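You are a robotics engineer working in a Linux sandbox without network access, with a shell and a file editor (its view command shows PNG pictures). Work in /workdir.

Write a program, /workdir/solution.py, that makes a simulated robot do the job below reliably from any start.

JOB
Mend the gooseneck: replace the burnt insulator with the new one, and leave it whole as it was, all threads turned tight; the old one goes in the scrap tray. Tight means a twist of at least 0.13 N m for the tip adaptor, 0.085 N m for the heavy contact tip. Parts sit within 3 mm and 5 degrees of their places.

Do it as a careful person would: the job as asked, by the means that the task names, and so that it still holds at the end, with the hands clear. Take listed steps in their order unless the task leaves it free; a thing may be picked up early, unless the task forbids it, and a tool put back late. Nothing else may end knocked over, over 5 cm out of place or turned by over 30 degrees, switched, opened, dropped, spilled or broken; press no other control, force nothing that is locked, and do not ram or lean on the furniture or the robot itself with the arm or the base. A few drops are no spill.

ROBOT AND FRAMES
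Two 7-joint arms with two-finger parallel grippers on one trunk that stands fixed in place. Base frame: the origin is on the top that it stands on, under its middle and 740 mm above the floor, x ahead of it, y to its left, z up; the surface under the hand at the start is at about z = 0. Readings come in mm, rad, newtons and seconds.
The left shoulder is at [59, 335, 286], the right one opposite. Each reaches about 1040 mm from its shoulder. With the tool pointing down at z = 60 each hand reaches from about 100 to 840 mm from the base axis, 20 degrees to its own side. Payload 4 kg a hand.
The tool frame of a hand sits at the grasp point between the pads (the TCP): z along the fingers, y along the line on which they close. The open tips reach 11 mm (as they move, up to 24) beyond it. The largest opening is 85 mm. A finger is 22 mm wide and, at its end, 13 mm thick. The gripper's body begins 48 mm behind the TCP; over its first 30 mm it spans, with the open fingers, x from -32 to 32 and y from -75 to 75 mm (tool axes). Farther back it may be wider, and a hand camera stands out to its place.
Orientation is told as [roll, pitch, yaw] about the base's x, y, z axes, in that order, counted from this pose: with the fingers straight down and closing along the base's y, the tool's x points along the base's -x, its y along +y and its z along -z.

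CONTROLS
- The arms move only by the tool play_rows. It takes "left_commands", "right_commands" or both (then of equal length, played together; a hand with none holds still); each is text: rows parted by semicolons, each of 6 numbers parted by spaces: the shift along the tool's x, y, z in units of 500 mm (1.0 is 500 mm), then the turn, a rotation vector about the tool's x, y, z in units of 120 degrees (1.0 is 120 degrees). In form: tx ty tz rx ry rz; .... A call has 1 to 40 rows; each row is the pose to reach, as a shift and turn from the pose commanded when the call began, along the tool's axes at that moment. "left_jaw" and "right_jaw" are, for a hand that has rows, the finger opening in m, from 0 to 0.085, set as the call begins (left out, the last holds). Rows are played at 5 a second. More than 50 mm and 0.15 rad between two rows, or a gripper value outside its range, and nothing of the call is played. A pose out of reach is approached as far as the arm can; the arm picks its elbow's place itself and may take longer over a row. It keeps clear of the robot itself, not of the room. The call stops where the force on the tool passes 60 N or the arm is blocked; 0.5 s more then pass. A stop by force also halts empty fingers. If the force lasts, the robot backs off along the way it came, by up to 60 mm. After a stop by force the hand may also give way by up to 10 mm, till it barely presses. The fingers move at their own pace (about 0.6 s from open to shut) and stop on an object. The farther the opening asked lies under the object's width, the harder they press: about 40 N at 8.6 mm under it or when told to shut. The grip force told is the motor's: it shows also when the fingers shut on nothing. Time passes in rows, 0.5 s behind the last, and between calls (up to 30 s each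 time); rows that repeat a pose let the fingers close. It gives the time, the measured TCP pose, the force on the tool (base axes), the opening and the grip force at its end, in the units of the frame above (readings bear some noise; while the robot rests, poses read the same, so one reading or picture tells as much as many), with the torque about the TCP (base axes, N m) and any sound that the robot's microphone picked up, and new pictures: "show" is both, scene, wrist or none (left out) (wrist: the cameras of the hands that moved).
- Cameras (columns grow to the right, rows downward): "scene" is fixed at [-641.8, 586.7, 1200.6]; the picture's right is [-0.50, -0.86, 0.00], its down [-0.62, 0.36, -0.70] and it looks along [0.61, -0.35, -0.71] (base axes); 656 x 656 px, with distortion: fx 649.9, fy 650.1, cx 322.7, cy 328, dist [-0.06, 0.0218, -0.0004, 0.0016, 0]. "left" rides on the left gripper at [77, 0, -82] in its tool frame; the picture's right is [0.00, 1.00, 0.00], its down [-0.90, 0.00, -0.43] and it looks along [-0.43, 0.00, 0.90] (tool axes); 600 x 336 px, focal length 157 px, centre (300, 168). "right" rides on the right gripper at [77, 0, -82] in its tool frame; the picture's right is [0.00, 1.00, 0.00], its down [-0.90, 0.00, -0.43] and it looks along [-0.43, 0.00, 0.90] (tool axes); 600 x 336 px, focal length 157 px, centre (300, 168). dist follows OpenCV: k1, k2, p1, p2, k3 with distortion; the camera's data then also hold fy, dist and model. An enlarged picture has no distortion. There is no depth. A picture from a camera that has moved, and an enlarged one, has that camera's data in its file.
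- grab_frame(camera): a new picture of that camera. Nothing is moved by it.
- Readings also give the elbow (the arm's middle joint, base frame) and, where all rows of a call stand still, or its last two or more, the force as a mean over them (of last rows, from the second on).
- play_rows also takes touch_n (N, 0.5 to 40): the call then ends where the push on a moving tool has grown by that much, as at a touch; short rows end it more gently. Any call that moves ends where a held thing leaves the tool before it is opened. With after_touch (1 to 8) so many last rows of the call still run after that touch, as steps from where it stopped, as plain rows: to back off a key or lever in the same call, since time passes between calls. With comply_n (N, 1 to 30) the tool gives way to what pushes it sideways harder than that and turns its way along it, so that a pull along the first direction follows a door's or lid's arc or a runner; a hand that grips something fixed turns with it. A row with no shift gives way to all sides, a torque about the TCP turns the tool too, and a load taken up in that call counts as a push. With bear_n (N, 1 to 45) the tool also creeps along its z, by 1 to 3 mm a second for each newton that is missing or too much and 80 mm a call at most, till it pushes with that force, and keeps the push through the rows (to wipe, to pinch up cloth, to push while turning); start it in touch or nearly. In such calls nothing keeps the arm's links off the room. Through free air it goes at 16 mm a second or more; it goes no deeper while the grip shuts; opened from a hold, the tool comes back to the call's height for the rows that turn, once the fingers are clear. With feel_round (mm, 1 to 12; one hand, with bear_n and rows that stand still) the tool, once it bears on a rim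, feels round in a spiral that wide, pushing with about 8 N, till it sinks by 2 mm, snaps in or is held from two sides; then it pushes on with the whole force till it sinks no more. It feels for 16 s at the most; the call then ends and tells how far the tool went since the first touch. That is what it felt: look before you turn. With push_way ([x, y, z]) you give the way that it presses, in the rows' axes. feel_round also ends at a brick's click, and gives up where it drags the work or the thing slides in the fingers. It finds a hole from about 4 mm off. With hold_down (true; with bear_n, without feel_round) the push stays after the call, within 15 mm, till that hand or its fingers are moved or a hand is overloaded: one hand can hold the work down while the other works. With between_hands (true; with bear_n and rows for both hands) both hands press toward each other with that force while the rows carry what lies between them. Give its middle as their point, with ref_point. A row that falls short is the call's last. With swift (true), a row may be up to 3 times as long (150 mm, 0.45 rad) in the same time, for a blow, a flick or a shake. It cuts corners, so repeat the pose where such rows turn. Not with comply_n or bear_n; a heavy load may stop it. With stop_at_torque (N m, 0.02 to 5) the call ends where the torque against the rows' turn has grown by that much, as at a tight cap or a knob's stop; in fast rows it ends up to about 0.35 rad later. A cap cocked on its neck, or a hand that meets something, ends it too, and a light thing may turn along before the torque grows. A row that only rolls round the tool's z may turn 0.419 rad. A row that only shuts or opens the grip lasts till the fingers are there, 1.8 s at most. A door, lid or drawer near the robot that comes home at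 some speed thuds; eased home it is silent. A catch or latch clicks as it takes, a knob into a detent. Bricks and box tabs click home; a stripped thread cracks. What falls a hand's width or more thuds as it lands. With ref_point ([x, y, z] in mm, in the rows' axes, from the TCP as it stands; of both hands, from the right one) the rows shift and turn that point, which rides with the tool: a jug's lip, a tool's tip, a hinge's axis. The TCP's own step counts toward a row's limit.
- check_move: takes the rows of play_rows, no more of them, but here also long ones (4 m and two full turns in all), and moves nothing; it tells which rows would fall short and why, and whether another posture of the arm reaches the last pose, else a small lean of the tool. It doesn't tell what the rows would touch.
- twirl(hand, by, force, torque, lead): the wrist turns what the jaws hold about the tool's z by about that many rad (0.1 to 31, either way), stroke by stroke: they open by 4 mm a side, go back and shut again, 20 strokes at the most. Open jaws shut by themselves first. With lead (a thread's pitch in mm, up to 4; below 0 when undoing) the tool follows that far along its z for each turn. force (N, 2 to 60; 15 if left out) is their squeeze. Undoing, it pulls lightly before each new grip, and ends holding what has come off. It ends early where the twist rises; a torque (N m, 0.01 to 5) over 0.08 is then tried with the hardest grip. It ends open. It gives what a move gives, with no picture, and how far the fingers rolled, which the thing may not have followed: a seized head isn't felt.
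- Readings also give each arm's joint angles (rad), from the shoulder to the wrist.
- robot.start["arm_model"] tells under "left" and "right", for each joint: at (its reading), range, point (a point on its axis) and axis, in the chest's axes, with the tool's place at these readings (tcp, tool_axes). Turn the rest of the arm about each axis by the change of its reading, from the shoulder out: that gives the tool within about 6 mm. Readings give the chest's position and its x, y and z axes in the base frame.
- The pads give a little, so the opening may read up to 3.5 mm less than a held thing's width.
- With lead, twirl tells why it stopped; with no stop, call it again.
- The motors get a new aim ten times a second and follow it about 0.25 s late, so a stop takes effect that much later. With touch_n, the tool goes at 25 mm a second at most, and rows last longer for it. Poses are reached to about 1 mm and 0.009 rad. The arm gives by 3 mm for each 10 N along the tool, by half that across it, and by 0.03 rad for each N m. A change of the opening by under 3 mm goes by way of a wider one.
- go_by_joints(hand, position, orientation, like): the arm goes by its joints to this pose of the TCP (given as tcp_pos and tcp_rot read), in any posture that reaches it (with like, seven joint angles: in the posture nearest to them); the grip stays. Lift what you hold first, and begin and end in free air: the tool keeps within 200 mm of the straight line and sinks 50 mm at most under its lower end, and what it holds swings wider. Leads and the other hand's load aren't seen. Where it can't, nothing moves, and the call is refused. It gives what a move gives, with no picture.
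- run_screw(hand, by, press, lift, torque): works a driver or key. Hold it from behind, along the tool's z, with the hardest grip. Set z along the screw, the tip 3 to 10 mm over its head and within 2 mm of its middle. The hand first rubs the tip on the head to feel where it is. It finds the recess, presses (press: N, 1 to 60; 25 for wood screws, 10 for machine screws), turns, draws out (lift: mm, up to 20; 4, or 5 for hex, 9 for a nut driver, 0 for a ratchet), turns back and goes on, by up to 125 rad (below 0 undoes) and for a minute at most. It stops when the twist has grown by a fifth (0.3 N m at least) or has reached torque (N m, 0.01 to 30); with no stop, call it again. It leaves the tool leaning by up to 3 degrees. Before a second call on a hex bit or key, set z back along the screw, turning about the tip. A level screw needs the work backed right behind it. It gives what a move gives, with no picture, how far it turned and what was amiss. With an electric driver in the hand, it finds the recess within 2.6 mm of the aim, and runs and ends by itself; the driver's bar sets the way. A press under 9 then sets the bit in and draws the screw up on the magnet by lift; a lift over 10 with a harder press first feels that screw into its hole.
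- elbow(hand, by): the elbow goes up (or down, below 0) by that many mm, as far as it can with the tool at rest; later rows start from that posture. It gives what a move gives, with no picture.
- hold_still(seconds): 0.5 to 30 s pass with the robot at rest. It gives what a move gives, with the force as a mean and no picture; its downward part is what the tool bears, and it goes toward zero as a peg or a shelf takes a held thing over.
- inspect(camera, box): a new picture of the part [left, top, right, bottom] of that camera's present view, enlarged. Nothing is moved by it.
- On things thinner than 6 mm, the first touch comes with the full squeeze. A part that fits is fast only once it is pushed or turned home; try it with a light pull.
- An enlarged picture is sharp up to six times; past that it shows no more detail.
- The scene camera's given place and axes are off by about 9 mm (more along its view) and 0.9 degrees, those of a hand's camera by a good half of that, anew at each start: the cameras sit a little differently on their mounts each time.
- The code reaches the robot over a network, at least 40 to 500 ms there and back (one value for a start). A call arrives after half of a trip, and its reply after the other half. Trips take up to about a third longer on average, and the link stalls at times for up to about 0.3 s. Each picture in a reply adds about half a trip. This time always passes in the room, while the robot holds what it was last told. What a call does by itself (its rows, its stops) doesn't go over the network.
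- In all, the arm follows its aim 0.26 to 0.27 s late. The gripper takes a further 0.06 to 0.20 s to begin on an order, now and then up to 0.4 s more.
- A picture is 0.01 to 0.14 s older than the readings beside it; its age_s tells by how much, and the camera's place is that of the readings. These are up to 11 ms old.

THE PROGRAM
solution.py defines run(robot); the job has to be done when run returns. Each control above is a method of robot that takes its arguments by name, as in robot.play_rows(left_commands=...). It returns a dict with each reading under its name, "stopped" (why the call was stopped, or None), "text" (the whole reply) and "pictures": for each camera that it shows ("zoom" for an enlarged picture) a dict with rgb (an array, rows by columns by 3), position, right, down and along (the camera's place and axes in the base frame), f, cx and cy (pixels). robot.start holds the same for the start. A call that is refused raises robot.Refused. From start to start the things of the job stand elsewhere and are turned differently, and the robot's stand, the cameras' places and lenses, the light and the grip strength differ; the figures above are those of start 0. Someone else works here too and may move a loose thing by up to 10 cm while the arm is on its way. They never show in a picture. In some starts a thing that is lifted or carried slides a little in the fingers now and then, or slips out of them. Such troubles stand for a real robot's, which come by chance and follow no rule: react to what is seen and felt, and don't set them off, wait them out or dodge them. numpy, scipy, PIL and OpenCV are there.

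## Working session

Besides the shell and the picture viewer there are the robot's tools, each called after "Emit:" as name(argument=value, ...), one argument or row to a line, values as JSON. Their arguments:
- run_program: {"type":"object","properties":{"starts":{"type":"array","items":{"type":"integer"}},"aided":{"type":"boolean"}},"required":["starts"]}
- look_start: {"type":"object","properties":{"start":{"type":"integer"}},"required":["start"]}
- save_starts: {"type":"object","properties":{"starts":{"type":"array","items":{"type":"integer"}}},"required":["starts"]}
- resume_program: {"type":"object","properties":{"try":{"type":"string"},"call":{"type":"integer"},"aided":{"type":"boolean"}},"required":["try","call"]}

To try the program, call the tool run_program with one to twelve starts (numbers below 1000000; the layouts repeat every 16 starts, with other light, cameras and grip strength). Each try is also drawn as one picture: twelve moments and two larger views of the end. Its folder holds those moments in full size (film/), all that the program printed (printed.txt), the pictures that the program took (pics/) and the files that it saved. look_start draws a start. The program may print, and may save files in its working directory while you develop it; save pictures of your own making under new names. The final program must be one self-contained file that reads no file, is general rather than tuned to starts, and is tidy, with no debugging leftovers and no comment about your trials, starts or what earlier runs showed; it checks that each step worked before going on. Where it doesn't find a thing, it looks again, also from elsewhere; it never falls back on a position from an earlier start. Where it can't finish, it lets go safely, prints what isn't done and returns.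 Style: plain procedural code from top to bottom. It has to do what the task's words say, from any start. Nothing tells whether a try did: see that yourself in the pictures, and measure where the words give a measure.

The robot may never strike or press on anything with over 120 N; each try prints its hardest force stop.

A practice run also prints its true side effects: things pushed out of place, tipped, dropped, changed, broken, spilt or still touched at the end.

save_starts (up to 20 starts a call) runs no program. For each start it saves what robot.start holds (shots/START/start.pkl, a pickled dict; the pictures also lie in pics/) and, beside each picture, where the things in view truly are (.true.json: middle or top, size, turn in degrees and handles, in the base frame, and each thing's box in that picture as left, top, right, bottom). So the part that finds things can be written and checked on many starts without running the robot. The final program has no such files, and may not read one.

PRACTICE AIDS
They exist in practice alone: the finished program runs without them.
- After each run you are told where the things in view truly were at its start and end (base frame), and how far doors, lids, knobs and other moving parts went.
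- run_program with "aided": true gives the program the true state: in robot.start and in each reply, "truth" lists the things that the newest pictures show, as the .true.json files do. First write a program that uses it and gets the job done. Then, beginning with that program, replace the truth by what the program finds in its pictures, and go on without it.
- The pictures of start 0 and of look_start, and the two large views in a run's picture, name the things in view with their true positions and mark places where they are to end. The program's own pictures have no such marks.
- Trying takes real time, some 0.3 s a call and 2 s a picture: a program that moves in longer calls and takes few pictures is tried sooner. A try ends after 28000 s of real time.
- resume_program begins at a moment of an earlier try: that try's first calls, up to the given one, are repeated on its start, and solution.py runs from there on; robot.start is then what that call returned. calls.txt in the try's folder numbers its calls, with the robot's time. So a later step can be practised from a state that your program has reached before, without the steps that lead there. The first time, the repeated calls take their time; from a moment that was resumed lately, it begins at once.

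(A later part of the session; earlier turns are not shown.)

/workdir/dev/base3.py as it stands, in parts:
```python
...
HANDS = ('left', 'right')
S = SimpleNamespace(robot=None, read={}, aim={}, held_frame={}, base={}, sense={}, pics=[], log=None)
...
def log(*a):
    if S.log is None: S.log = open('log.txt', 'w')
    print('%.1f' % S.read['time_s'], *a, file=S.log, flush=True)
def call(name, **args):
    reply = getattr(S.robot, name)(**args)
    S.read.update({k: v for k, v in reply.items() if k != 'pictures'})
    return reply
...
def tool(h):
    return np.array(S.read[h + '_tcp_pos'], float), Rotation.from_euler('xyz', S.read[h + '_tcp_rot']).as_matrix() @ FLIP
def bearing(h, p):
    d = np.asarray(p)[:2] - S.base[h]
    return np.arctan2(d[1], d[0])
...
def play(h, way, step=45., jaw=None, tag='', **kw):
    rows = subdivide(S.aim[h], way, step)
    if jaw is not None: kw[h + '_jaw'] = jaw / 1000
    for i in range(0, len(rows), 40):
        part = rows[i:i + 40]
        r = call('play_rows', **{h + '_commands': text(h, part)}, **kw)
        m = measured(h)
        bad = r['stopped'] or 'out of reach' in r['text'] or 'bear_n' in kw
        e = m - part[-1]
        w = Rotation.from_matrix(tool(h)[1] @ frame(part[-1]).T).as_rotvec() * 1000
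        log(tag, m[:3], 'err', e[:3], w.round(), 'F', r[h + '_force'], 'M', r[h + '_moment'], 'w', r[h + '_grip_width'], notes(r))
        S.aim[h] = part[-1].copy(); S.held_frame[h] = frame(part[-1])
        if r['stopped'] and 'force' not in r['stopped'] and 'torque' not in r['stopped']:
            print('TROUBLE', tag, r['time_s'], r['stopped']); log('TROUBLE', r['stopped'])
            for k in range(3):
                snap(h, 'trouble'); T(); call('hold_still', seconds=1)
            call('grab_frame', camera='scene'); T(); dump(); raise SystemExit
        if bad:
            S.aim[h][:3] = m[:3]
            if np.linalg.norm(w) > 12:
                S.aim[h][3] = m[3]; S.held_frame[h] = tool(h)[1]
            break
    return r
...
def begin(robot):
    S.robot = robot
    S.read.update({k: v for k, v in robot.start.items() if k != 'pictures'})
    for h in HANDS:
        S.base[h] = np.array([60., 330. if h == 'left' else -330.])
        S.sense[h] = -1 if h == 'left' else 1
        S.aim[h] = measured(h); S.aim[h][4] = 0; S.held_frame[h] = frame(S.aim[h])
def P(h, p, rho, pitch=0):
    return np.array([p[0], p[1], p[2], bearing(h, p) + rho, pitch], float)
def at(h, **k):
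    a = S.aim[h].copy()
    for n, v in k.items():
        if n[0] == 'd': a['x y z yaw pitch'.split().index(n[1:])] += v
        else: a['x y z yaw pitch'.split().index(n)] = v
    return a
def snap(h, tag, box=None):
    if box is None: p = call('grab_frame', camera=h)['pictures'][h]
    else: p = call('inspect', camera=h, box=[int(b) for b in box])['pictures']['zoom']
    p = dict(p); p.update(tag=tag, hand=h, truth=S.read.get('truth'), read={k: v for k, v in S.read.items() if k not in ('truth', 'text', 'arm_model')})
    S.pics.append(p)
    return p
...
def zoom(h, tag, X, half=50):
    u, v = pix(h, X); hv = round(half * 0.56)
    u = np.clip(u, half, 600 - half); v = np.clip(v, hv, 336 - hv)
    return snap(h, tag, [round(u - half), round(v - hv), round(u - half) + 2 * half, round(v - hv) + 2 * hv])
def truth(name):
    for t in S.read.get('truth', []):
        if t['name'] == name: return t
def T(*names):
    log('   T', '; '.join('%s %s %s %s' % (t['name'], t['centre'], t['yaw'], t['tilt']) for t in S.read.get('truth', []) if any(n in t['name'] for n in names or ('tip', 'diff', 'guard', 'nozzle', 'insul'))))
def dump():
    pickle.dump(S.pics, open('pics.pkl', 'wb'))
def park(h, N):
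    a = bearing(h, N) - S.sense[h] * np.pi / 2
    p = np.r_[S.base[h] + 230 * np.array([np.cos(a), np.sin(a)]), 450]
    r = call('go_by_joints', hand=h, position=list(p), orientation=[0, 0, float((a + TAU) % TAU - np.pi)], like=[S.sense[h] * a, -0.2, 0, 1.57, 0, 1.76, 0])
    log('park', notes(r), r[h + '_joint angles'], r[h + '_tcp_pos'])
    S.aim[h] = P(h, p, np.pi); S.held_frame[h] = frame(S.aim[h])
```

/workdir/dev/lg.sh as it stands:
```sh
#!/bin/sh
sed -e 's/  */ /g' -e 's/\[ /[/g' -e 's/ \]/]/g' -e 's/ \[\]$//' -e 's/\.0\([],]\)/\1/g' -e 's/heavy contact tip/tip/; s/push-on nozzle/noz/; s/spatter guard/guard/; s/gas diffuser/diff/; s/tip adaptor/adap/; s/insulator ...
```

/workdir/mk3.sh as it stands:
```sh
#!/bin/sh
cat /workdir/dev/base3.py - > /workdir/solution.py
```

```bash
cd /workdir; f(){ dev/lg.sh runs/017_start$1/log.txt | sed -e 's/ M \[[^]]*\]//' -e 's/"stopped in row \([0-9]*\).*as much as was asked.*/TOUCH/' ; }; echo == 18; f 18 | grep -A22 " set " | tail -24 | cut -c1-200
```

```text
== 18
--
177.8 set [175.5 63.5 26.3] err [0.5 -1.5 4.3] [1. -2. -2.] F [-0.3, 0, 0.3] w 20.8 [TOUCH
179.2 jaw [175.6 63.5 26.2] err [0.1 0. -0.1] [1. -2. -2.] F [-0.5, 0.5, 0.2] w 40.4
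183.7 over [257.2 -175.1 69.6] err [-0.8 1.9 -0.4] [-3. 1. -0.] F [-0.6, -0.4, -0.8] w 40.4
183.7 T ins [258, -177, 8] -85.0 0; burnt ins [176, 64, 8] 102.0 0
185.8 over [256.2 -175.4 59.6] err [-1.8 1.6 -0.4] [0. 0. -0.] F [-0.2, 1, 0.3] w 40.4
187.0 settle [258.6 -177.2 60.4] err [-1.2 1.4 0.4] [-2. -1. -0.] F [-0.3, 0.5, 0.3] w 40.4
188.2 settle [258.6 -177.3 60.6] err [-0.6 1.1 0.6] [-2. -1. -0.] F [-0.5, -0.1, -0.1] w 40.4
189.4 settle [257.8 -175.7 60.3] err [-0.8 2.4 0.3] [-3. 1. -0.] F [-0.3, -0.6, 0.4] w 40.4
191.4 down [259.7 -175.9 26.9] err [1.1 2.2 -0.1] [0. 0. -0.] F [-0.5, 0.1, 0] w 40.4
192.8 jaw [259.7 -176. 27.1] err [1.1 2.1 0.1] [-2. -1. -0.] F [0.2, 0.7, 0.9] w 20.8
196.1 over [161.8 -154.1 174.2] err [3.8 0.9 -0.8] [-2. -1. 1.] F [0.2, -1, 0.2] w 20.8
197.3 settle [156.6 -154.1 174.2] err [2.4 1.8 -0.8] [-2. -1. 1.] F [0.4, 0.3, 0.7] w 20.8
198.6 settle [157.8 -154.9 173.9] err [2.2 1.9 -1.1] [-2. -1. 1.] F [-0.3, -0.2, -0.4] w 20.8
198.6 T ins [156, -156, 155] -94.0 0; burnt ins [176, 64, 8] 102.0 0
201.8 insert [155.6 -155.5 167.4] err [0. 1.3 19.4] [-2. -1. 1.] F [-0.3, -0.3, 0.1] w 20.8 [TOUCH
203.0 jaw [155.6 -155.6 167.4] err [0. -0.1 0.] [-2. -1. 1.] F [0.4, -0.1, 0.9] w 39.6 ['heard: thud']
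203.0 T ins [146, -143, 18] -75.0 0; burnt ins [176, 64, 8] 102.0 0
204.7 [154.9 -155.2 190.3] err [-0.7 0.3 0.3] [-2. -1. 1.] F [0.5, -0.4, 0.2] w 29.6
207.6 over [248.6 31.6 120.] err [-0.4 1.6 0.] [2. -2. -2.] F [-0.3, 0.6, 0.3] w 29.6
207.6 T ins [146, -143, 18] -75.0 0; diff [248, 30, 35] 162.0 0; guard [249, 29, 7] 114.0 0; adap [248, 30, 23] 162.0 0; tip [248, 30, 55] 163.0 0; noz [250, -62, 40] 104.0 0; burnt ins [176, 64, 8] 1
209.3 settle [248.5 30.2 120.] err [0.1 1.8 0.] [1. -4. -2.] F [-0.4, 0.1, -0.3] w 29.6
210.5 settle [247.6 30.1 119.7] err [-0.3 1.9 -0.3] [1. -4. -2.] F [0.2, -0.4, 0] w 29.6
211.7 settle [247.4 29.2 119.6] err [-0.9 1.1 -0.4] [1. -4. -2.] F [-1.5, -0.7, 0.6] w 29.6
```

```bash
cd /workdir; f(){ dev/lg.sh runs/017_start$1/log.txt | sed -e 's/ M \[[^]]*\]//' -e 's/"stopped in row \([0-9]*\).*as much as was asked.*/TOUCH/' -e 's/; burnt ins.*//' ; }; f 9 | grep -vE " (back|undo|break) " | awk '$1>159 && $1<222' | cut -c1-190
```

```text
163.2 over [62.7 -122.7 71.] err [-1.3 -1.7 1.] [-4. -1. -2.] F [0.3, 0.5, 0] w 40.4
163.2 T ins [64, -121, 8] -170.0 0
164.8 over [64.4 -121.6 59.7] err [0.4 -0.6 -0.3] [-4. -1. -2.] F [0.4, -1, 0.6] w 40.4
165.8 settle [64.3 -121.6 59.7] err [0.7 -1.2 -0.3] [-4. -1. -2.] F [-0.4, -0.1, 0] w 40.4
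166.9 settle [63.9 -120.1 59.5] err [0.6 -0.3 -0.5] [-4. -1. -2.] F [-0.6, 0.9, -0.5] w 40.4
167.9 settle [63.9 -120.1 59.4] err [0.5 0.6 -0.6] [-4. -1. -2.] F [0.3, -0.3, 0.8] w 40.4
169.5 down [63.5 -120.9 25.9] err [0.1 -0.2 -1.1] [-4. -1. -2.] F [0.1, -0.8, -0.2] w 40.4
170.8 jaw [63.6 -120.8 27.2] err [0.2 -0.1 0.2] [-4. -1. -2.] F [0.7, -0.1, 0.1] w 20.8
173.6 over [158.5 -154.5 174.8] err [0.5 0.5 -0.2] [0. -1. -1.] F [-0.8, 0.5, -0.4] w 20.8
174.6 settle [157.9 -155.3 174.5] err [0.4 0.2 -0.5] [0. -1. -1.] F [-0.8, 0.8, -0.1] w 20.8
174.6 T ins [158, -155, 155] -159.0 0
176.9 insert [158.7 -156. 167.] err [1.2 -0.5 19.] [0. 0. -1.] F [-0.6, 0.7, -0.6] w 20.8 [TOUCH
177.9 jaw [159.3 -155.1 166.8] err [0.6 0.9 -0.2] [0. 0. -1.] F [0.1, -0.5, 0.4] w 39.5
177.9 T ins [158, -155, 133] -145.0 0
179.1 [159.8 -154.3 188.9] err [1.1 1.7 -1.1] [-2. -1. -1.] F [-0.3, -0.3, 0.7] w 29.7
181.4 over [248.7 -259.5 120.5] err [-0.3 0.5 0.5] [0. 0. -6.] F [0.2, -0.2, -0.1] w 29.7
181.4 T ins [158, -155, 133] -145.0 0; diff [249, -261, 35] 148.0 0; guard [249, -260, 7] 95.0 0; adap [249, -261, 23] 148.0 0; tip [249, -261, 55] 149.0 0; noz [250, -60, 40] 105.0 0
182.6 settle [248.9 -260.9 119.2] err [-0.4 0.6 -0.8] [0. 0. 2.] F [-0.4, 1.2, -0.7] w 29.7
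184.2 [248.5 -260.4 71.3] err [-0.8 1.1 0.3] [0. 0. 2.] F [0.3, 0.4, 0.7] w 29.7
185.5 jaw [248.4 -260.5 71.6] err [-0.9 1. 0.6] [0. 0. 2.] F [-0.7, 0.8, 0.1] w 12.0
186.9 [249.3 -262.5 95.7] err [0. -1. -0.3] [0. 0. 2.] F [-0.1, 0.4, -1] w 12.0
189.5 over [156.2 -152. 215.6] err [-1.8 3. -0.4] [-1. 2. -4.] F [-0.6, 0.7, -0.3] w 12.0
190.6 settle [157.3 -156.4 214.9] err [-2.5 1.6 -1.1] [-1. 2. -4.] F [-0.2, -0.6, -0.5] w 12.0
191.6 settle [158.8 -156.1 215.8] err [-1.7 0.5 -0.2] [-1. 2. -4.] F [0, 0.1, -0.9] w 12.0
192.7 settle [158.5 -154.8 215.2] err [-1.2 0.7 -0.8] [-1. 2. -4.] F [-0.1, 0, -0.4] w 12.0
192.7 T ins [158, -155, 133] -145.0 0; diff [159, -155, 179] 141.0 0; guard [249, -260, 7] 95.0 0; adap [159, -155, 167] 141.0 0; tip [159, -154, 199] 142.0 0; noz [250, -60, 40] 105.0 0
194.8 insert [159.7 -154.8 208.7] err [0. 0.7 13.7] [-1. 2. -4.] F [0, -0.7, 0.7] w 12.0 [TOUCH
194.8 T ins [158, -155, 133] -145.0 0; diff [161, -155, 172] 141.0 0; guard [249, -260, 7] 95.0 0; adap [161, -155, 160] 141.0 0; tip [161, -155, 193] 142.0 0; noz [250, -60, 40] 105.0 0
198.2 jaw [160.5 -155.3 209.1] err [0.8 -0.5 0.4] [-0. -2. 3.] F [-0.1, 0.2, 0] w 0.0
203.7 do [159.5 -154.8 208.3] err [-0.2 0. 0.3] [-0. -1. -0.] F [0, 0.1, -0.5] w 0.0
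209.1 jaw [159.6 -155.3 208.1] err [-0.1 -0.5 0.1] [-0. -2. -3.] F [-1.3, 0, 0.5] w 0.0
214.6 do [159.1 -155.4 207.8] err [-0.6 -0.6 0.5] [0. 0. -5.] F [-0.8, 0.1, -0.8] w 0.0
219.8 jaw [159.2 -155.7 207.4] err [-0.5 -0.9 0.1] [-3. -4. 1.] F [-0.3, -0.2, 0] w 0.0
```

```bash
cd /workdir; ./mk3.sh <<'E'
def run(robot):
    begin(robot)
    h = 'left'
    play(h, [P(h, [300, -100, 200], 4.5)] * 2)
    for k in range(4): play(h, [at(h)], tag='zero')
    for k in range(2):
        call('hold_still', seconds=1); log('hold', tool(h)[0] - S.aim[h][:3])
    for d in (0.1, 0.3, 1.0):
        for k in range(8): play(h, [at(h, dx=d * (1 if k < 4 else -1))], tag='x%.1f' % d)
    for k in range(10): play(h, [at(h, dz=-1)], tag='z1')
    for k in range(10): play(h, [at(h, dz=-4)], step=1, tag='z4')
    for k in range(8): play(h, [at(h, dz=-15 if k < 4 else 15)], step=3, tag='z15')
    for k in range(3):
        play(h, [at(h, dy=100 if k % 2 else -100)], tag='fast')
        for j in range(2): play(h, [at(h)], tag='zero')
E
```

```text
(no output)
```

Emit:
run_program(
  starts=[18],
  aided=true,
)

```text
start 18: the program ran to its end; ended at 90 s after 68 calls; force stops 0; side effects: none; picture: runs/018_start18/film.png
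truly, at the start (base frame, mm): insulator middle [258.0, -177.0, 8.0], turned -85.0 degrees; push-on nozzle middle [158.0, -155.0, 165.0], turned 90.0 degrees
truly, at the end (base frame, mm): insulator middle [258.0, -177.0, 8.0], turned -85.0 degrees; push-on nozzle middle [158.0, -155.0, 165.0], turned 90.0 degrees; inlet guide middle [248.0, 125.0, 20.0], turned 88.0 degrees
```

```bash
cd /workdir; dev/lg.sh runs/018_start18/log.txt | sed -e 's/ F .*//' -e 's/ \[[^]]*\] err//' | paste - - - | cut -c1-200
```

```text
5.9 [1. 0.2 -1.3] [-1. 2. -0.]	7.0 zero [1.1 0.2 -1.1] [-1. 2. -2.]	8.0 zero [1.1 0.2 -1.2] [-1. 2. -2.]
9.1 zero [1.1 0.2 -1.2] [-1. 2. -2.]	10.1 zero [1.1 0.2 -1.2] [-1. 2. -2.]	11.9 hold [1.1 0.2 -1.2]
13.7 hold [1.1 0.2 -1.2]	14.7 x0.1 [1. 0.1 0.] [-1. 2. -2.]	15.7 x0.1 [0.9 0.1 -0.1] [-1. 2. -2.]
16.7 x0.1 [1. 1.3 -0.2] [-1. 2. -2.]	17.7 x0.1 [0.8 1.2 -0.1] [-1. 2. -2.]	18.8 x0.1 [1. -0.1 -0.3] [-1. 2. -2.]
19.7 x0.1 [0.9 -0.9 -0.5] [-1. 2. -2.]	20.8 x0.1 [1. -0.9 -0.5] [-1. 2. -2.]	21.8 x0.1 [1.1 -0.9 -0.5] [-1. 2. -2.]
22.8 x0.3 [0.9 -0.9 -0.5] [-1. 2. -2.]	23.9 x0.3 [0.5 -0.9 -0.5] [-1. 2. -2.]	24.9 x0.3 [0.3 -0.9 -0.5] [-1. 2. -2.]
25.9 x0.3 [-0. 0.2 -0.6] [-1. 2. -2.]	26.9 x0.3 [0.3 -0.9 -0.3] [-1. 2. -2.]	27.9 x0.3 [0.6 0.2 -0.6] [-1. 2. -2.]
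28.9 x0.3 [0.9 0.2 -0.5] [-1. 2. -2.]	29.9 x0.3 [0. 0.2 -0.4] [-1. 2. -2.]	31.0 x1.0 [0.6 -0.1 -0.2] [-1. 2. -2.]
32.0 x1.0 [0.9 0. -0.2] [-1. 2. -2.]	33.0 x1.0 [0.8 0. -0.4] [-1. 2. -2.]	34.0 x1.0 [0.9 -0.1 0.7] [-1. 2. -2.]
35.1 x1.0 [0.8 0.1 0.5] [-1. 2. -2.]	36.2 x1.0 [0.6 -0.1 0.5] [-1. 2. -2.]	37.2 x1.0 [0.6 -1.2 -0.5] [-1. 2. -2.]
38.2 x1.0 [0.3 -1. -0.6] [-1. 2. -2.]	39.2 z1 [-0.7 -1. -0.4] [-1. 2. -2.]	40.2 z1 [-0.7 -1. -0.5] [-1. 2. -2.]
41.2 z1 [0.5 -0.1 -0.7] [-1. 2. -2.]	42.3 z1 [0.5 -0.2 0.4] [-1. 2. -2.]	43.3 z1 [-0.4 -0.2 -1.] [-1. 2. -2.]
44.3 z1 [-0.6 -0.1 -0.9] [-1. 2. -2.]	45.4 z1 [-0.6 0. -0.9] [-1. 2. -2.]	46.4 z1 [-0.5 0. -1.1] [-1. 2. -2.]
47.4 z1 [-0.4 0. 0.] [-1. 2. -2.]	48.4 z1 [-0.7 0.1 0.] [-1. 2. -2.]	50.0 z4 [0. -0.3 -0.2] [-1. 2. -2.]
51.7 z4 [0.3 0.2 -0.5] [-1. 2. -2.]	53.3 z4 [0.3 0.1 0.] [-1. 2. -2.]	54.9 z4 [0.4 -0.3 -0.2] [-1. 2. -2.]
56.5 z4 [0.6 -0.5 0.2] [-1. 2. -2.]	58.2 z4 [-0.5 0.2 0.1] [-1. 2. -2.]	59.8 z4 [-1.2 0.1 -0.7] [-1. 2. -2.]
61.4 z4 [0.3 -1. 0.6] [-1. 2. -2.]	63.0 z4 [1.4 -0.5 0.1] [-1. 2. -2.]	64.6 z4 [1.4 -1.7 0.9] [-1. 2. -2.]
66.5 z15 [0.8 -0.1 0.6] [-1. 2. -2.]	68.3 z15 [1.1 -1. 0.7] [-1. 2. -2.]	70.1 z15 [1.3 -0.9 0.7] [-1. 2. -2.]
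71.9 z15 [0.2 0. -1.3] [-1. 2. -2.]	73.8 z15 [1. -0.5 -0.6] [-1. 2. -2.]	75.5 z15 [0.4 0.1 -1.2] [-1. 2. -2.]
77.4 z15 [0.3 -0.9 -0.5] [-2. 1. -2.]	79.2 z15 [-0.1 -0.6 0.3] [-1. 2. -2.]	80.6 fast [-2.2 -1.4 -0.3] [4. 1. -2.]
81.6 zero [-2.1 -1. -0.2] [-1. 2. -1.]	82.6 zero [-2.1 -1. -0.2] [-1. 2. -1.]	84.0 fast [1.1 0.3 -0.3] [-4. 2. -2.]
85.1 zero [1.4 -0.5 -0.4] [-1. 2. -2.]	86.2 zero [1.4 -0.5 -0.3] [-1. 2. -2.]	87.6 fast [-0.8 -0.8 -0.1] [4. 1. -2.]
88.6 zero [-0.6 -0.5 0.4] [-1. 2. -1.]	89.6 zero [-0.6 -0.5 0.4] [-1. 2. -1.]	
```

```bash
cd /workdir; dev/lg.sh runs/017_start34/log.txt | grep -B3 " insert " | grep -E "settle|over|insert" | cut -c1-70; for t in $(grep " insert " runs/017_start34/log.txt | cut -d' ' -f1); do grep -B1 " $t s" runs/017_start34/calls.txt | tr '\n' ' '; echo; done
```

```text
180.3 settle [158.7 -154.4 174.3] err [-0.3 0.4 -0.7] [3. 3. 1.] F [0.
181.4 settle [157.4 -155.4 174.3] err [-0.9 0. -0.7] [3. 3. 1.] F [0.3
184.9 insert [157.8 -154.9 156.] err [-0.5 0.5 8.] [2. 1. 1.] F [2.5, 
203.0 settle [158.6 -155. 215.8] err [-0.7 0. -0.2] [1. -3. 1.] F [0.2
204.1 settle [158.5 -154.8 215.8] err [-0.2 0.2 -0.2] [1. -3. 1.] F [-
207.1 insert [158.6 -155.1 201.9] err [-0.1 -0.1 6.9] [6. -3. 3.] F [-
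299.8 settle [158.6 -155.3 234.9] err [-0.2 0.2 -0.1] [4. -4. 1.] F [-
300.9 settle [158.6 -155.3 234.8] err [0.4 -0.1 -0.2] [6. -3. 1.] F [-
306.2 insert [158.2 -155.2 196.2] err [-0. 0. 3.2] [6. -3. 1.] F [-0.4
321.7 settle [157.6 -154. 274.7] err [-0.1 0.3 -0.3] [1. 3. -2.] F [0,
322.7 settle [157.5 -155.2 274.1] err [-0.6 0.1 -0.9] [1. 3. -2.] F [-
329.7 insert [157.8 -155.7 190.3] err [-0.3 -0.4 4.3] [1. 3. -1.] F [0
101 181.7 s inspect 102 184.9 s play_rows 
119 204.5 s inspect 120 207.1 s play_rows 
164 301.0 s grab_frame 165 306.2 s play_rows 
178 322.9 s grab_frame 179 329.7 s play_rows 
```

```bash
cd /workdir; cat > dev/feel.py <<'E'
def feel_test(h, N, z_over, z_home, names, offsets, wide=4, bear=10):
    for off in offsets:
        play(h, [at(h, x=N[0] + off[0], y=N[1] + off[1], z=z_over)] * 2, step=10, tag='over %s' % (off,))
        play(h, [at(h, z=z_home - 2)], step=2, touch_n=3, tag='touch')
        if tool(h)[0][2] > z_home + 1.5:
            play(h, [at(h)] * 3, bear_n=bear, feel_round=wide, tag='feel')
        snap(h, 'x'); T(*names)
        play(h, [at(h, z=z_over)], step=5, tag='out')
E
(cat dev/feel.py; cat <<'E'
def run(robot):
    begin(robot)
    N = np.array([158., -155.])
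    feel_test('left', N, 173, 151, ['insul'], [(1.5, 0), (0, -1.8), (-2.2, 1), (2, 2.5), (-3.5, -1)])
E
) | ./mk3.sh
```

```text
(no output)
```

Emit:
resume_program(
  try="017_start34",
  call=101,
  aided=true,
)

```text
start 34: the program ran to its end; ended at 195 s after 10 calls; force stops 0; side effects: tr insulator is still touched; picture: runs/019_start34/film.png
truly, at the start (base frame, mm): insulator middle [258.0, -178.0, 8.0], turned -85.0 degrees; push-on nozzle middle [158.0, -155.0, 165.0], turned 90.0 degrees; inlet guide middle [248.0, 125.0, 20.0], turned 88.0 degrees
truly, at the end (base frame, mm): insulator middle [158.0, -155.0, 133.0], turned -93.0 degrees; gas diffuser middle [251.0, 30.0, 35.0], turned 163.0 degrees; spatter guard middle [250.0, 30.0, 7.0], turned 111.0 degrees; tip adaptor middle [251.0, 30.0, 23.0], turned 163.0 degrees; heavy contact tip middle [251.0, 30.0, 55.0], turned 163.0 degrees; push-on nozzle middle [251.0, -60.0, 40.0], turned 105.0 degrees; burnt insulator middle [175.0, 65.0, 8.0], turned 102.0 degrees; scrap top [47.0, 164.0, 4.0], turned 75.0 degrees; inlet guide middle [248.0, 125.0, 20.0], turned 88.0 degrees; grooved drive roll middle [-92.0, 5.0, 10.0], turned 84.0 degrees; leaflet middle [-170.0, -283.0, 133.0], turned 75.0 degrees; scrap tray middle [47.0, 164.0, 13.0], turned 75.0 degrees
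TROUBLE feel 189.5 stopped in row 3 (left hand): it sank and bears again, or is held from two sides; the commanded pose is now the measured one
```

```bash
cd /workdir; cat > dev/lg2.sh <<'E'
#!/bin/sh
/workdir/dev/lg.sh "$1" | sed -e 's/"stopped in row \([0-9]*\).*as much as was asked[^"]*"/TOUCH/' -e 's/; burnt ins \[[^]]*\] [-0-9.]* [0-9]*//' -e 's/ err \[[^]]*\]//'
E
chmod +x dev/lg2.sh; dev/lg2.sh runs/019_start34/log.txt | cut -c1-330
```

```text
178.3 over (1.5, 0) [159.4 -154.8 173.5] [-2. -1. -0.] F [0.4, 0.1, 0] M [0, 0.03, 0] w 20.8
181.1 touch [158.6 -155.2 156.2] [-3. 1. 2.] F [-0.8, 0, -0.8] M [0.01, -0.02, 0.05] w 20.8 [TOUCH]
189.5 feel [157.4 -154.7 152.5] [-9. -15. 9.] F [0.7, -0.1, 1.8] M [0.04, -0.01, 0.03] w 20.8 ['the left tool went since the first touch: [-1.1, 0.4, 0.1]', 'stopped in row 3 (left hand): it sank and bears again, or is held from two sides; the commanded pose is now the measured one']
189.5 TROUBLE stopped in row 3 (left hand): it sank and bears again, or is held from two sides; the commanded pose is now the measured one
189.5 T ins [158, -155, 133] -93.0 1; diff [251, 30, 35] 163.0 0; guard [250, 30, 7] 111.0 0; adap [251, 30, 23] 163.0 0; noz [251, -60, 40] 105.0 0
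191.3 T ins [158, -155, 133] -93.0 1; diff [251, 30, 35] 163.0 0; guard [250, 30, 7] 111.0 0; adap [251, 30, 23] 163.0 0; noz [251, -60, 40] 105.0 0
193.2 T ins [158, -155, 133] -93.0 1; diff [251, 30, 35] 163.0 0; guard [250, 30, 7] 111.0 0; adap [251, 30, 23] 163.0 0; noz [251, -60, 40] 105.0 0
195.1 T ins [158, -155, 133] -93.0 1; diff [251, 30, 35] 163.0 0; guard [250, 30, 7] 111.0 0; adap [251, 30, 23] 163.0 0; tip [251, 30, 55] 163.0 0; noz [251, -60, 40] 105.0 0
```

```bash
cd /workdir; sed -i "s/if r\['stopped'\] and 'force' not in r\['stopped'\] and 'torque' not in r\['stopped'\]:/if r['stopped'] and 'left the tool' in r['stopped']:/" dev/base3.py; (cat dev/feel.py; cat <<'E'
def run(robot):
    begin(robot)
    N = np.array([158., -155.])
    feel_test('left', N, 173, 152.3, ['insul'], [(0, -1.8), (-2.2, 1), (2, 2.5), (-3.5, -1), (0, 0), (0, 0)])
E
) | ./mk3.sh
```

```text
(no output)
```

Emit:
resume_program(
  try="017_start34",
  call=101,
  aided=true,
)

```text
start 34: the program ran to its end; ended at 235 s after 29 calls; force stops 0; side effects: tr insulator is still touched; picture: runs/020_start34/film.png
truly, at the start (base frame, mm): insulator middle [258.0, -178.0, 8.0], turned -85.0 degrees; push-on nozzle middle [158.0, -155.0, 165.0], turned 90.0 degrees; inlet guide middle [248.0, 125.0, 20.0], turned 88.0 degrees
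truly, at the end (base frame, mm): insulator middle [158.0, -155.0, 154.0], turned -94.0 degrees; gas diffuser middle [251.0, 30.0, 35.0], turned 163.0 degrees; spatter guard middle [250.0, 30.0, 7.0], turned 111.0 degrees; tip adaptor middle [251.0, 30.0, 23.0], turned 163.0 degrees; heavy contact tip middle [251.0, 30.0, 55.0], turned 163.0 degrees; push-on nozzle middle [251.0, -60.0, 40.0], turned 105.0 degrees; burnt insulator middle [175.0, 65.0, 8.0], turned 102.0 degrees; scrap top [47.0, 164.0, 4.0], turned 75.0 degrees; inlet guide middle [248.0, 125.0, 20.0], turned 88.0 degrees; grooved drive roll middle [-92.0, 5.0, 10.0], turned 84.0 degrees; leaflet middle [-170.0, -283.0, 133.0], turned 75.0 degrees; scrap tray middle [47.0, 164.0, 13.0], turned 75.0 degrees
```

```bash
cd /workdir; sed -i 's/-e .s\/ err/-e "s\/; the commanded pose is now the measured one\/\/; s\/the left tool went since the first touch\/went\/; s\/stopped in row [0-9]* (left hand): \/\/" &/' dev/lg2.sh; dev/lg2.sh runs/020_start34/log.txt | grep -v " out " | cut -c1-250;  (cat dev/feel.py; cat <<'E'
def run(robot):
    begin(robot)
    N = np.array([158., -155.])
    feel_test('left', N, 214, 201.5, ['adap', 'tip'], [(0, 0), (0, -1.8), (-2.2, 1), (2, 2.5), (-3.5, -1)])
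E
) | ./mk3.sh
```

```text
178.3 over (0, -1.8) [158.1 -156.8 173.4] [-2. -1. 0.] F [-0.7, 0.4, 0.7] M [0.01, 0.02, 0] w 20.8
180.0 touch [158.3 -156.8 167.9] [-2. -1. 0.] F [-0.5, -0.4, 0.7] M [0.02, -0.04, 0] w 20.8 [TOUCH]
184.0 feel [158.8 -154.8 152.3] [1. 4. 2.] F [-1, 1, 1.5] M [0.03, 0.01, 0.05] w 20.8 ['went: [0.4, 2.1, -15.4]', 'it sank and bears again, or is held from two sides']
184.0 T ins [158, -155, 133] -94.0 0
187.0 over (-2.2, 1) [155.4 -153.8 173.1] [-1. 2. 2.] F [0.7, 0.2, -0.2] M [-0.01, 0.01, -0.02] w 20.8
188.7 touch [155.4 -154.1 167.6] [1. 3. 2.] F [0.3, 0.4, 1.1] M [-0.02, -0.01, -0.01] w 20.8 [TOUCH]
193.6 feel [158. -154.4 152.4] [-1. 2. 2.] F [-0.3, -2.1, 1.2] M [-0.05, 0.05, 0.06] w 20.8 ['went: [2.6, -0.3, -15.4]', 'it sank and bears again, or is held from two sides']
193.6 T ins [158, -155, 133] -94.0 0
196.6 over (2, 2.5) [158.9 -153. 172.5] [-1. 2. 2.] F [-0.5, 0.5, -0.3] M [-0.03, -0.01, 0.02] w 20.8
198.3 touch [160. -153. 167.6] [1. 3. 2.] F [-0.1, -0.2, -0.1] M [0, 0, 0] w 20.8 [TOUCH]
204.1 feel [157.6 -154.8 152.1] [-7. 3. 2.] F [0.4, 0.2, 1.3] M [0.03, 0.01, 0.01] w 20.8 ['went: [-2.5, -1.7, -15.4]', 'it sank and bears again, or is held from two sides']
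204.1 T ins [158, -155, 133] -94.0 1
207.1 over (-3.5, -1) [155.2 -154.9 173.5] [-9. 3. 2.] F [-0.3, 0.4, 0.5] M [-0.02, 0.01, 0.02] w 20.8
208.7 touch [155. -156.2 167.5] [-8. 1. 2.] F [-0.2, 0.7, 1.1] M [-0.02, -0.02, 0.01] w 20.8 [TOUCH]
215.1 feel [158.6 -154.8 152.4] [-5. 13. 4.] F [-0.3, 0.5, -0.4] M [-0.02, 0.01, 0] w 20.8 ['went: [3.8, 1.5, -15.4]', 'it sank and bears again, or is held from two sides']
215.1 T ins [158, -155, 133] -94.0 0
218.2 over (0, 0) [158.2 -155.1 172.5] [2. 3. -2.] F [-0.2, -0.5, 0.6] M [0.02, -0.02, -0.02] w 20.8
220.0 touch [158.5 -155.3 166.] [3. 7. -1.] F [-0.7, 0.6, -0.5] M [0.01, 0.03, 0] w 20.8 [TOUCH]
226.7 feel [158.7 -154.3 152.1] [-9. 9. -11.] F [-1.3, -0.9, 1.7] M [-0.04, 0.04, 0.01] w 20.8 ['went: [0, 0.9, 0]', 'it sank and bears again, or is held from two sides']
226.7 T ins [158, -155, 133] -94.0 0
229.7 over (0, 0) [158.6 -154.8 172.3] [-2. -1. -0.] F [-0.3, 0, -0.3] M [-0.02, 0.02, -0.02] w 20.8
233.0 touch [157.6 -155.1 152.5] [-2. -1. -0.] F [-0.5, 0.1, 0.3] M [-0.01, -0.03, 0] w 20.8 [TOUCH]
233.0 T ins [158, -155, 133] -94.0 1
```

Emit:
resume_program(
  try="017_start34",
  call=119,
  aided=true,
)

```text
start 34: the program ran to its end; ended at 246 s after 24 calls; force stops 0; side effects: tr tip is still touched; picture: runs/021_start34/film.png
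truly, at the start (base frame, mm): insulator middle [258.0, -178.0, 8.0], turned -85.0 degrees; push-on nozzle middle [158.0, -155.0, 165.0], turned 90.0 degrees; inlet guide middle [248.0, 125.0, 20.0], turned 88.0 degrees
truly, at the end (base frame, mm): insulator middle [157.0, -155.0, 133.0], turned -95.0 degrees; gas diffuser middle [159.0, -155.0, 180.0], turned 141.0 degrees; spatter guard middle [251.0, 30.0, 7.0], turned 111.0 degrees; tip adaptor middle [159.0, -155.0, 169.0], turned 141.0 degrees; heavy contact tip middle [159.0, -155.0, 201.0], turned 142.0 degrees; push-on nozzle middle [251.0, -60.0, 40.0], turned 105.0 degrees; burnt insulator middle [175.0, 65.0, 8.0], turned 102.0 degrees; scrap top [47.0, 164.0, 4.0], turned 75.0 degrees; inlet guide middle [248.0, 125.0, 20.0], turned 88.0 degrees; grooved drive roll middle [-92.0, 5.0, 10.0], turned 84.0 degrees; leaflet middle [-170.0, -283.0, 133.0], turned 75.0 degrees; scrap tray middle [47.0, 164.0, 13.0], turned 75.0 degrees
```

```bash
cd /workdir; dev/lg2.sh runs/021_start34/log.txt | grep -v " out " | cut -c1-250
```

```text
201.5 over (0, 0) [157.5 -155.3 213.2] [-1. 2. -0.] F [0.4, 0.1, -0.8] M [0, 0.03, 0] w 12.0
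203.8 touch [157.8 -155.2 200.] [-1. 2. -0.] F [0.4, -0.1, -1.1] M [0.01, -0.05, 0.05] w 12.0
203.8 T adap [158, -155, 155] 141.0 0; tip [158, -155, 187] 142.0 0
206.4 over (0, -1.8) [157.8 -157.4 214.2] [-1. 2. -0.] F [0, 0.6, -0.6] M [-0.01, 0, -0.02] w 12.0
208.3 touch [158. -157.6 205.5] [-2. 4. -0.] F [0.3, -0.7, 0] M [0.03, 0.02, -0.01] w 12.0 [TOUCH]
214.1 feel [158.3 -154.9 199.] [-4. 4. -1.] F [-0.1, -0.2, 1] M [-0.04, 0.03, -0.02] w 12.0 ['went: [0.1, 2.5, -6.5]', 'it sank and bears again, or is held from two sides']
214.1 T adap [158, -155, 154] 141.0 0; tip [158, -155, 186] 142.0 0
216.7 over (-2.2, 1) [155.8 -154.2 213.7] [-2. 5. -1.] F [-0.7, -0.2, -0.5] M [0.01, 0, -0.02] w 12.0
218.7 touch [155.4 -153.9 205.7] [-2. 5. -1.] F [-0.5, 0.5, 0.2] M [-0.03, -0.01, 0.02] w 12.0 [TOUCH]
223.4 feel [158.1 -154.9 199.3] [-2. 5. -1.] F [-0.2, -1.1, -0.4] M [0.01, 0.01, 0] w 12.0 ['went: [2.2, -1, -6.5]', 'it sank and bears again, or is held from two sides']
223.4 T adap [158, -155, 154] 141.0 0; tip [158, -155, 186] 142.0 0
226.0 over (2, 2.5) [159.8 -153.1 213.6] [-2. 5. -1.] F [0.5, -0.4, -0.7] M [-0.02, 0, 0.01] w 12.0
228.0 touch [160.4 -152.8 206.] [-2. 5. -1.] F [0.1, 0.9, 0.6] M [0, -0.03, 0.01] w 12.0 [TOUCH]
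233.4 feel [158. -155. 199.4] [-4. 0. 1.] F [0.9, -0.8, 0] M [0.02, -0.03, -0.05] w 12.0 ['went: [-2.3, -2.1, -6.6]', 'it sank and bears again, or is held from two sides']
233.4 T adap [158, -155, 154] 141.0 0; tip [158, -155, 186] 142.0 0
236.0 over (-3.5, -1) [155. -155.4 213.5] [-4. 0. 1.] F [0.1, -0.7, 0.5] M [0.03, -0.01, -0.01] w 12.0
237.9 touch [154.5 -155.7 205.8] [-3. 1. 1.] F [0.7, -0.6, 0] M [0.03, -0.02, 0.03] w 12.0 [TOUCH]
243.9 feel [158.3 -154.9 199.3] [-1. 3. -1.] F [-1, -0.4, 1.4] M [-0.02, 0.01, 0.02] w 12.0 ['went: [3.5, 0.9, -6.6]', 'it sank and bears again, or is held from two sides']
243.9 T adap [158, -155, 154] 141.0 0; tip [158, -155, 186] 142.0 0
```

```bash
cd /workdir; cat > dev/show.py <<'E'
import pickle,sys,numpy as np,cv2
def load(run): return pickle.load(open(f'/workdir/runs/{run}/pics.pkl','rb'))
def sheet(ims,cols,out,w=None):
    ims=[np.ascontiguousarray(i if i.ndim==3 else np.dstack([i]*3)).astype(np.uint8) for i in ims]
    if w: ims=[cv2.resize(i,(w,int(i.shape[0]*w/i.shape[1])),interpolation=cv2.INTER_AREA) for i in ims]
    H=max(i.shape[0] for i in ims);W=max(i.shape[1] for i in ims)
    s=np.zeros((H*((len(ims)+cols-1)//cols),W*cols,3),np.uint8)
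    for k,i in enumerate(ims): s[k//cols*H:k//cols*H+i.shape[0],k%cols*W:k%cols*W+i.shape[1]]=i
    cv2.imwrite('/workdir/pics/'+out,s[...,::-1])
E
python3 - <<'E'
import sys; sys.path.insert(0,'dev')
from show import *
ps=load('017_start28'); print([p['tag'] for p in ps])
z=[p['rgb'] for p in ps if p['tag']!='see']
see=[p['rgb'] for p in ps if p['tag']=='see']
t=[p['rgb'] for p in load('017_start12') if p['tag']=='trouble']
sheet(z+[see[0],see[1],see[3],see[6],see[-4],t[0]],3,'m1.png')
E
```

```text
['see', 'see', 'see', 'see', 'see', 'see', 'see', 'see', 'stand', 'burnt', 'see', 'see', 'new', 'newheld', 'see', 'newover', 'see', 'see', 'see', 'stubover', 'see', 'see', 'see', 'see', 'see', 'see', 'see', 'see', 'see', 'see', 'see']
```

View /workdir/pics/m1.png

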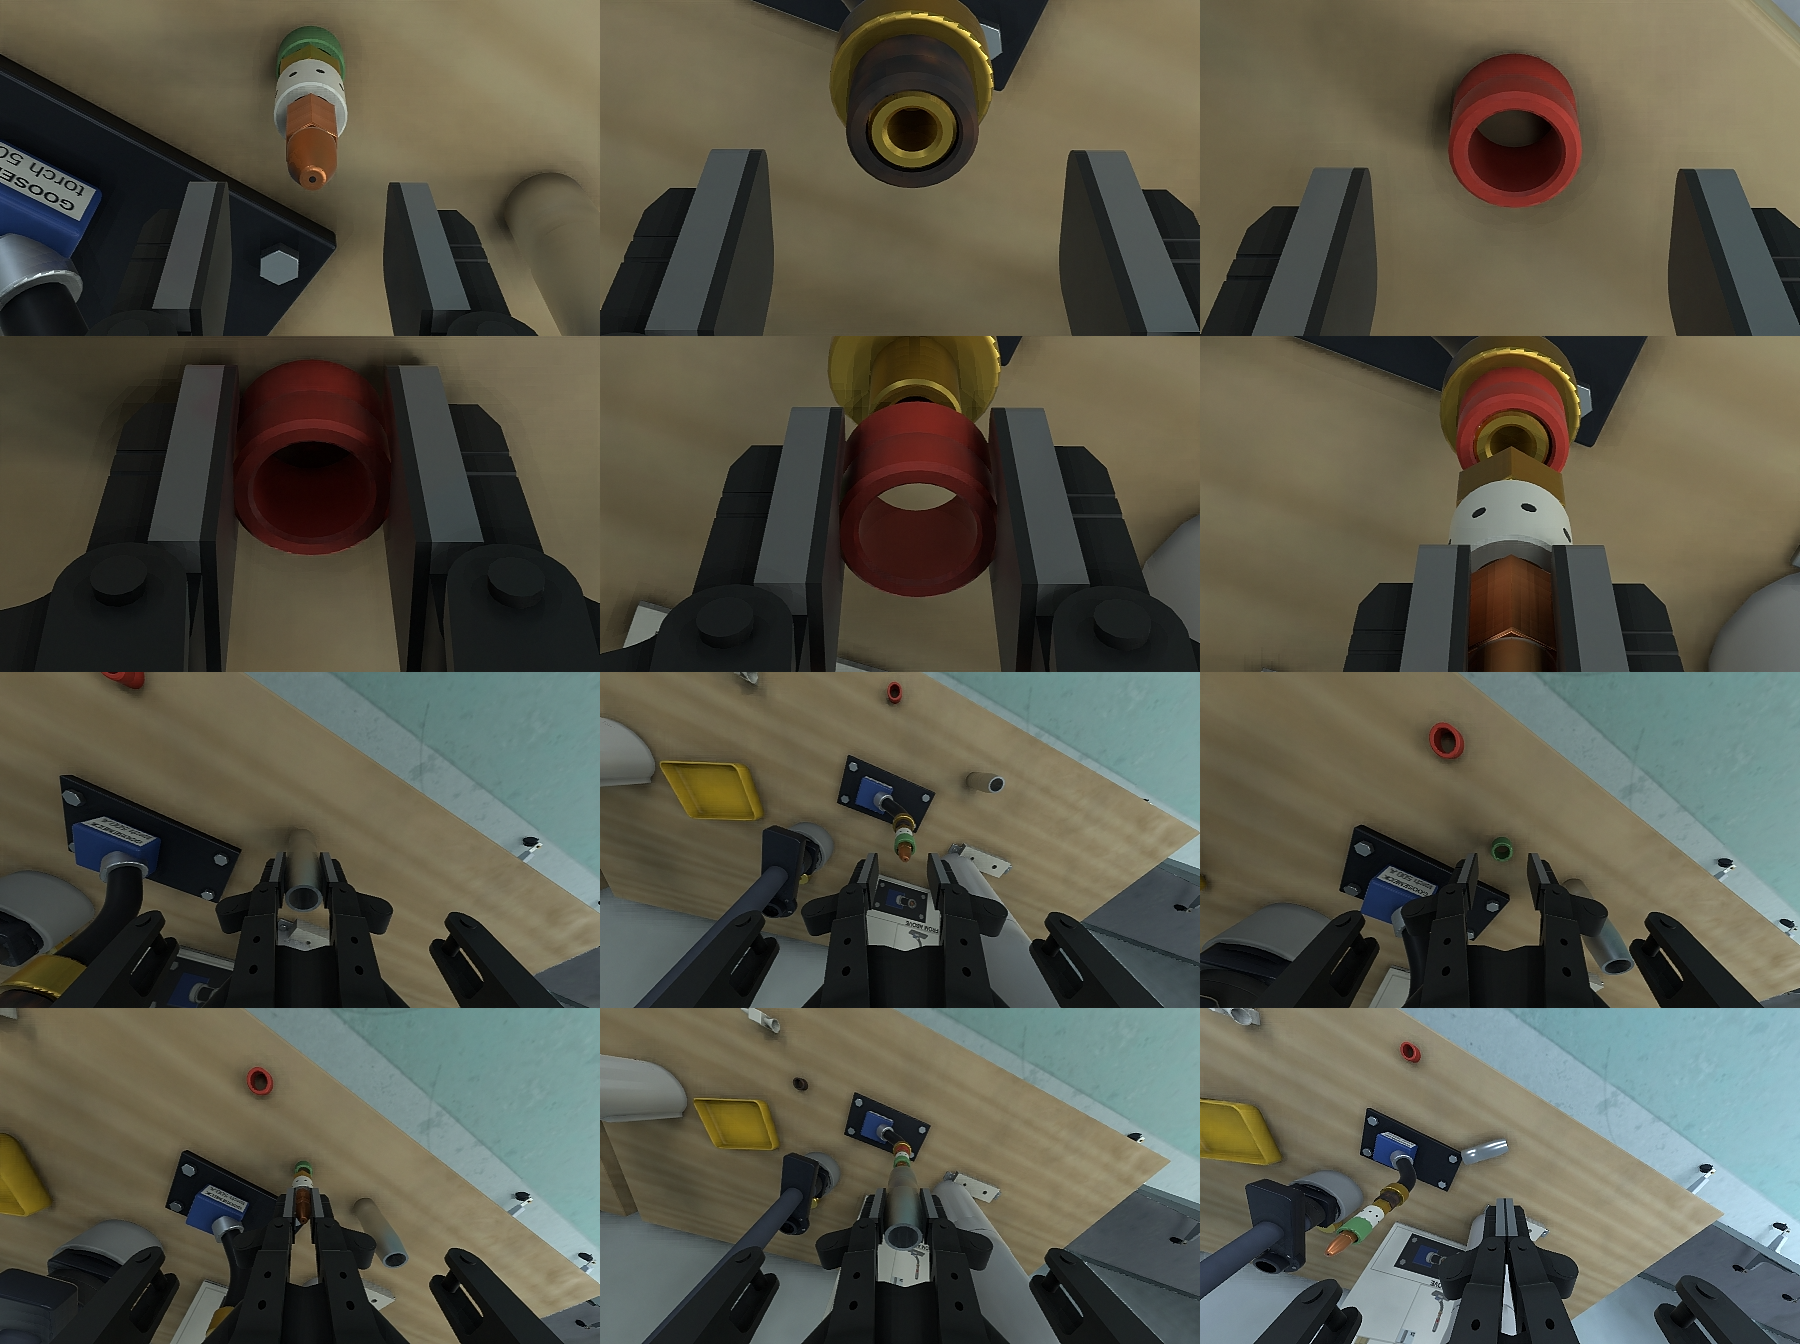

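```bash
cd /workdir; ./mk3.sh <<'E'
def run(robot):
    begin(robot)
    N = np.array(truth('push-on nozzle')['centre'])
    for h in HANDS:
        rho = S.aim[h][3] - bearing(h, S.aim[h])
        for r in ([5.24, 3.14, 1.05] if rho > np.pi else [1.05, 3.14, 5.24]):
            play(h, [P(h, S.aim[h], r)] * 2)
            snap(h, 'survey')
    A, B = HANDS if N[1] < 0 else HANDS[::-1]
    park(B, N)
    s = -S.sense[A]
    rho = np.pi + s * 1.6
    mid = np.r_[N[:2] + 0.25 * (S.base[A] - N[:2]) + [80, 0], 330]
    play(A, [P(A, S.aim[A], rho), P(A, mid, rho), P(A, [N[0], N[1], 290], rho)], jaw=50)
    log(S.read[A + '_joint angles'])
    snap(A, 'n0'); zoom(A, 'z0', N + [0, 0, 38])
    for k, (z, dr, dx) in enumerate([(290, 2.6, 0), (260, 0.6, 0), (240, 1.6, 0), (240, 2.6, 0)]):
        play(A, [P(A, [N[0], N[1], z], np.pi + s * dr)] * 2)
        if k < 2: snap(A, 'n%d' % (k + 1))
        zoom(A, 'z%d' % (k + 1), N + [0, 0, 38])
    dump()
E
```

```text
(no output)
```

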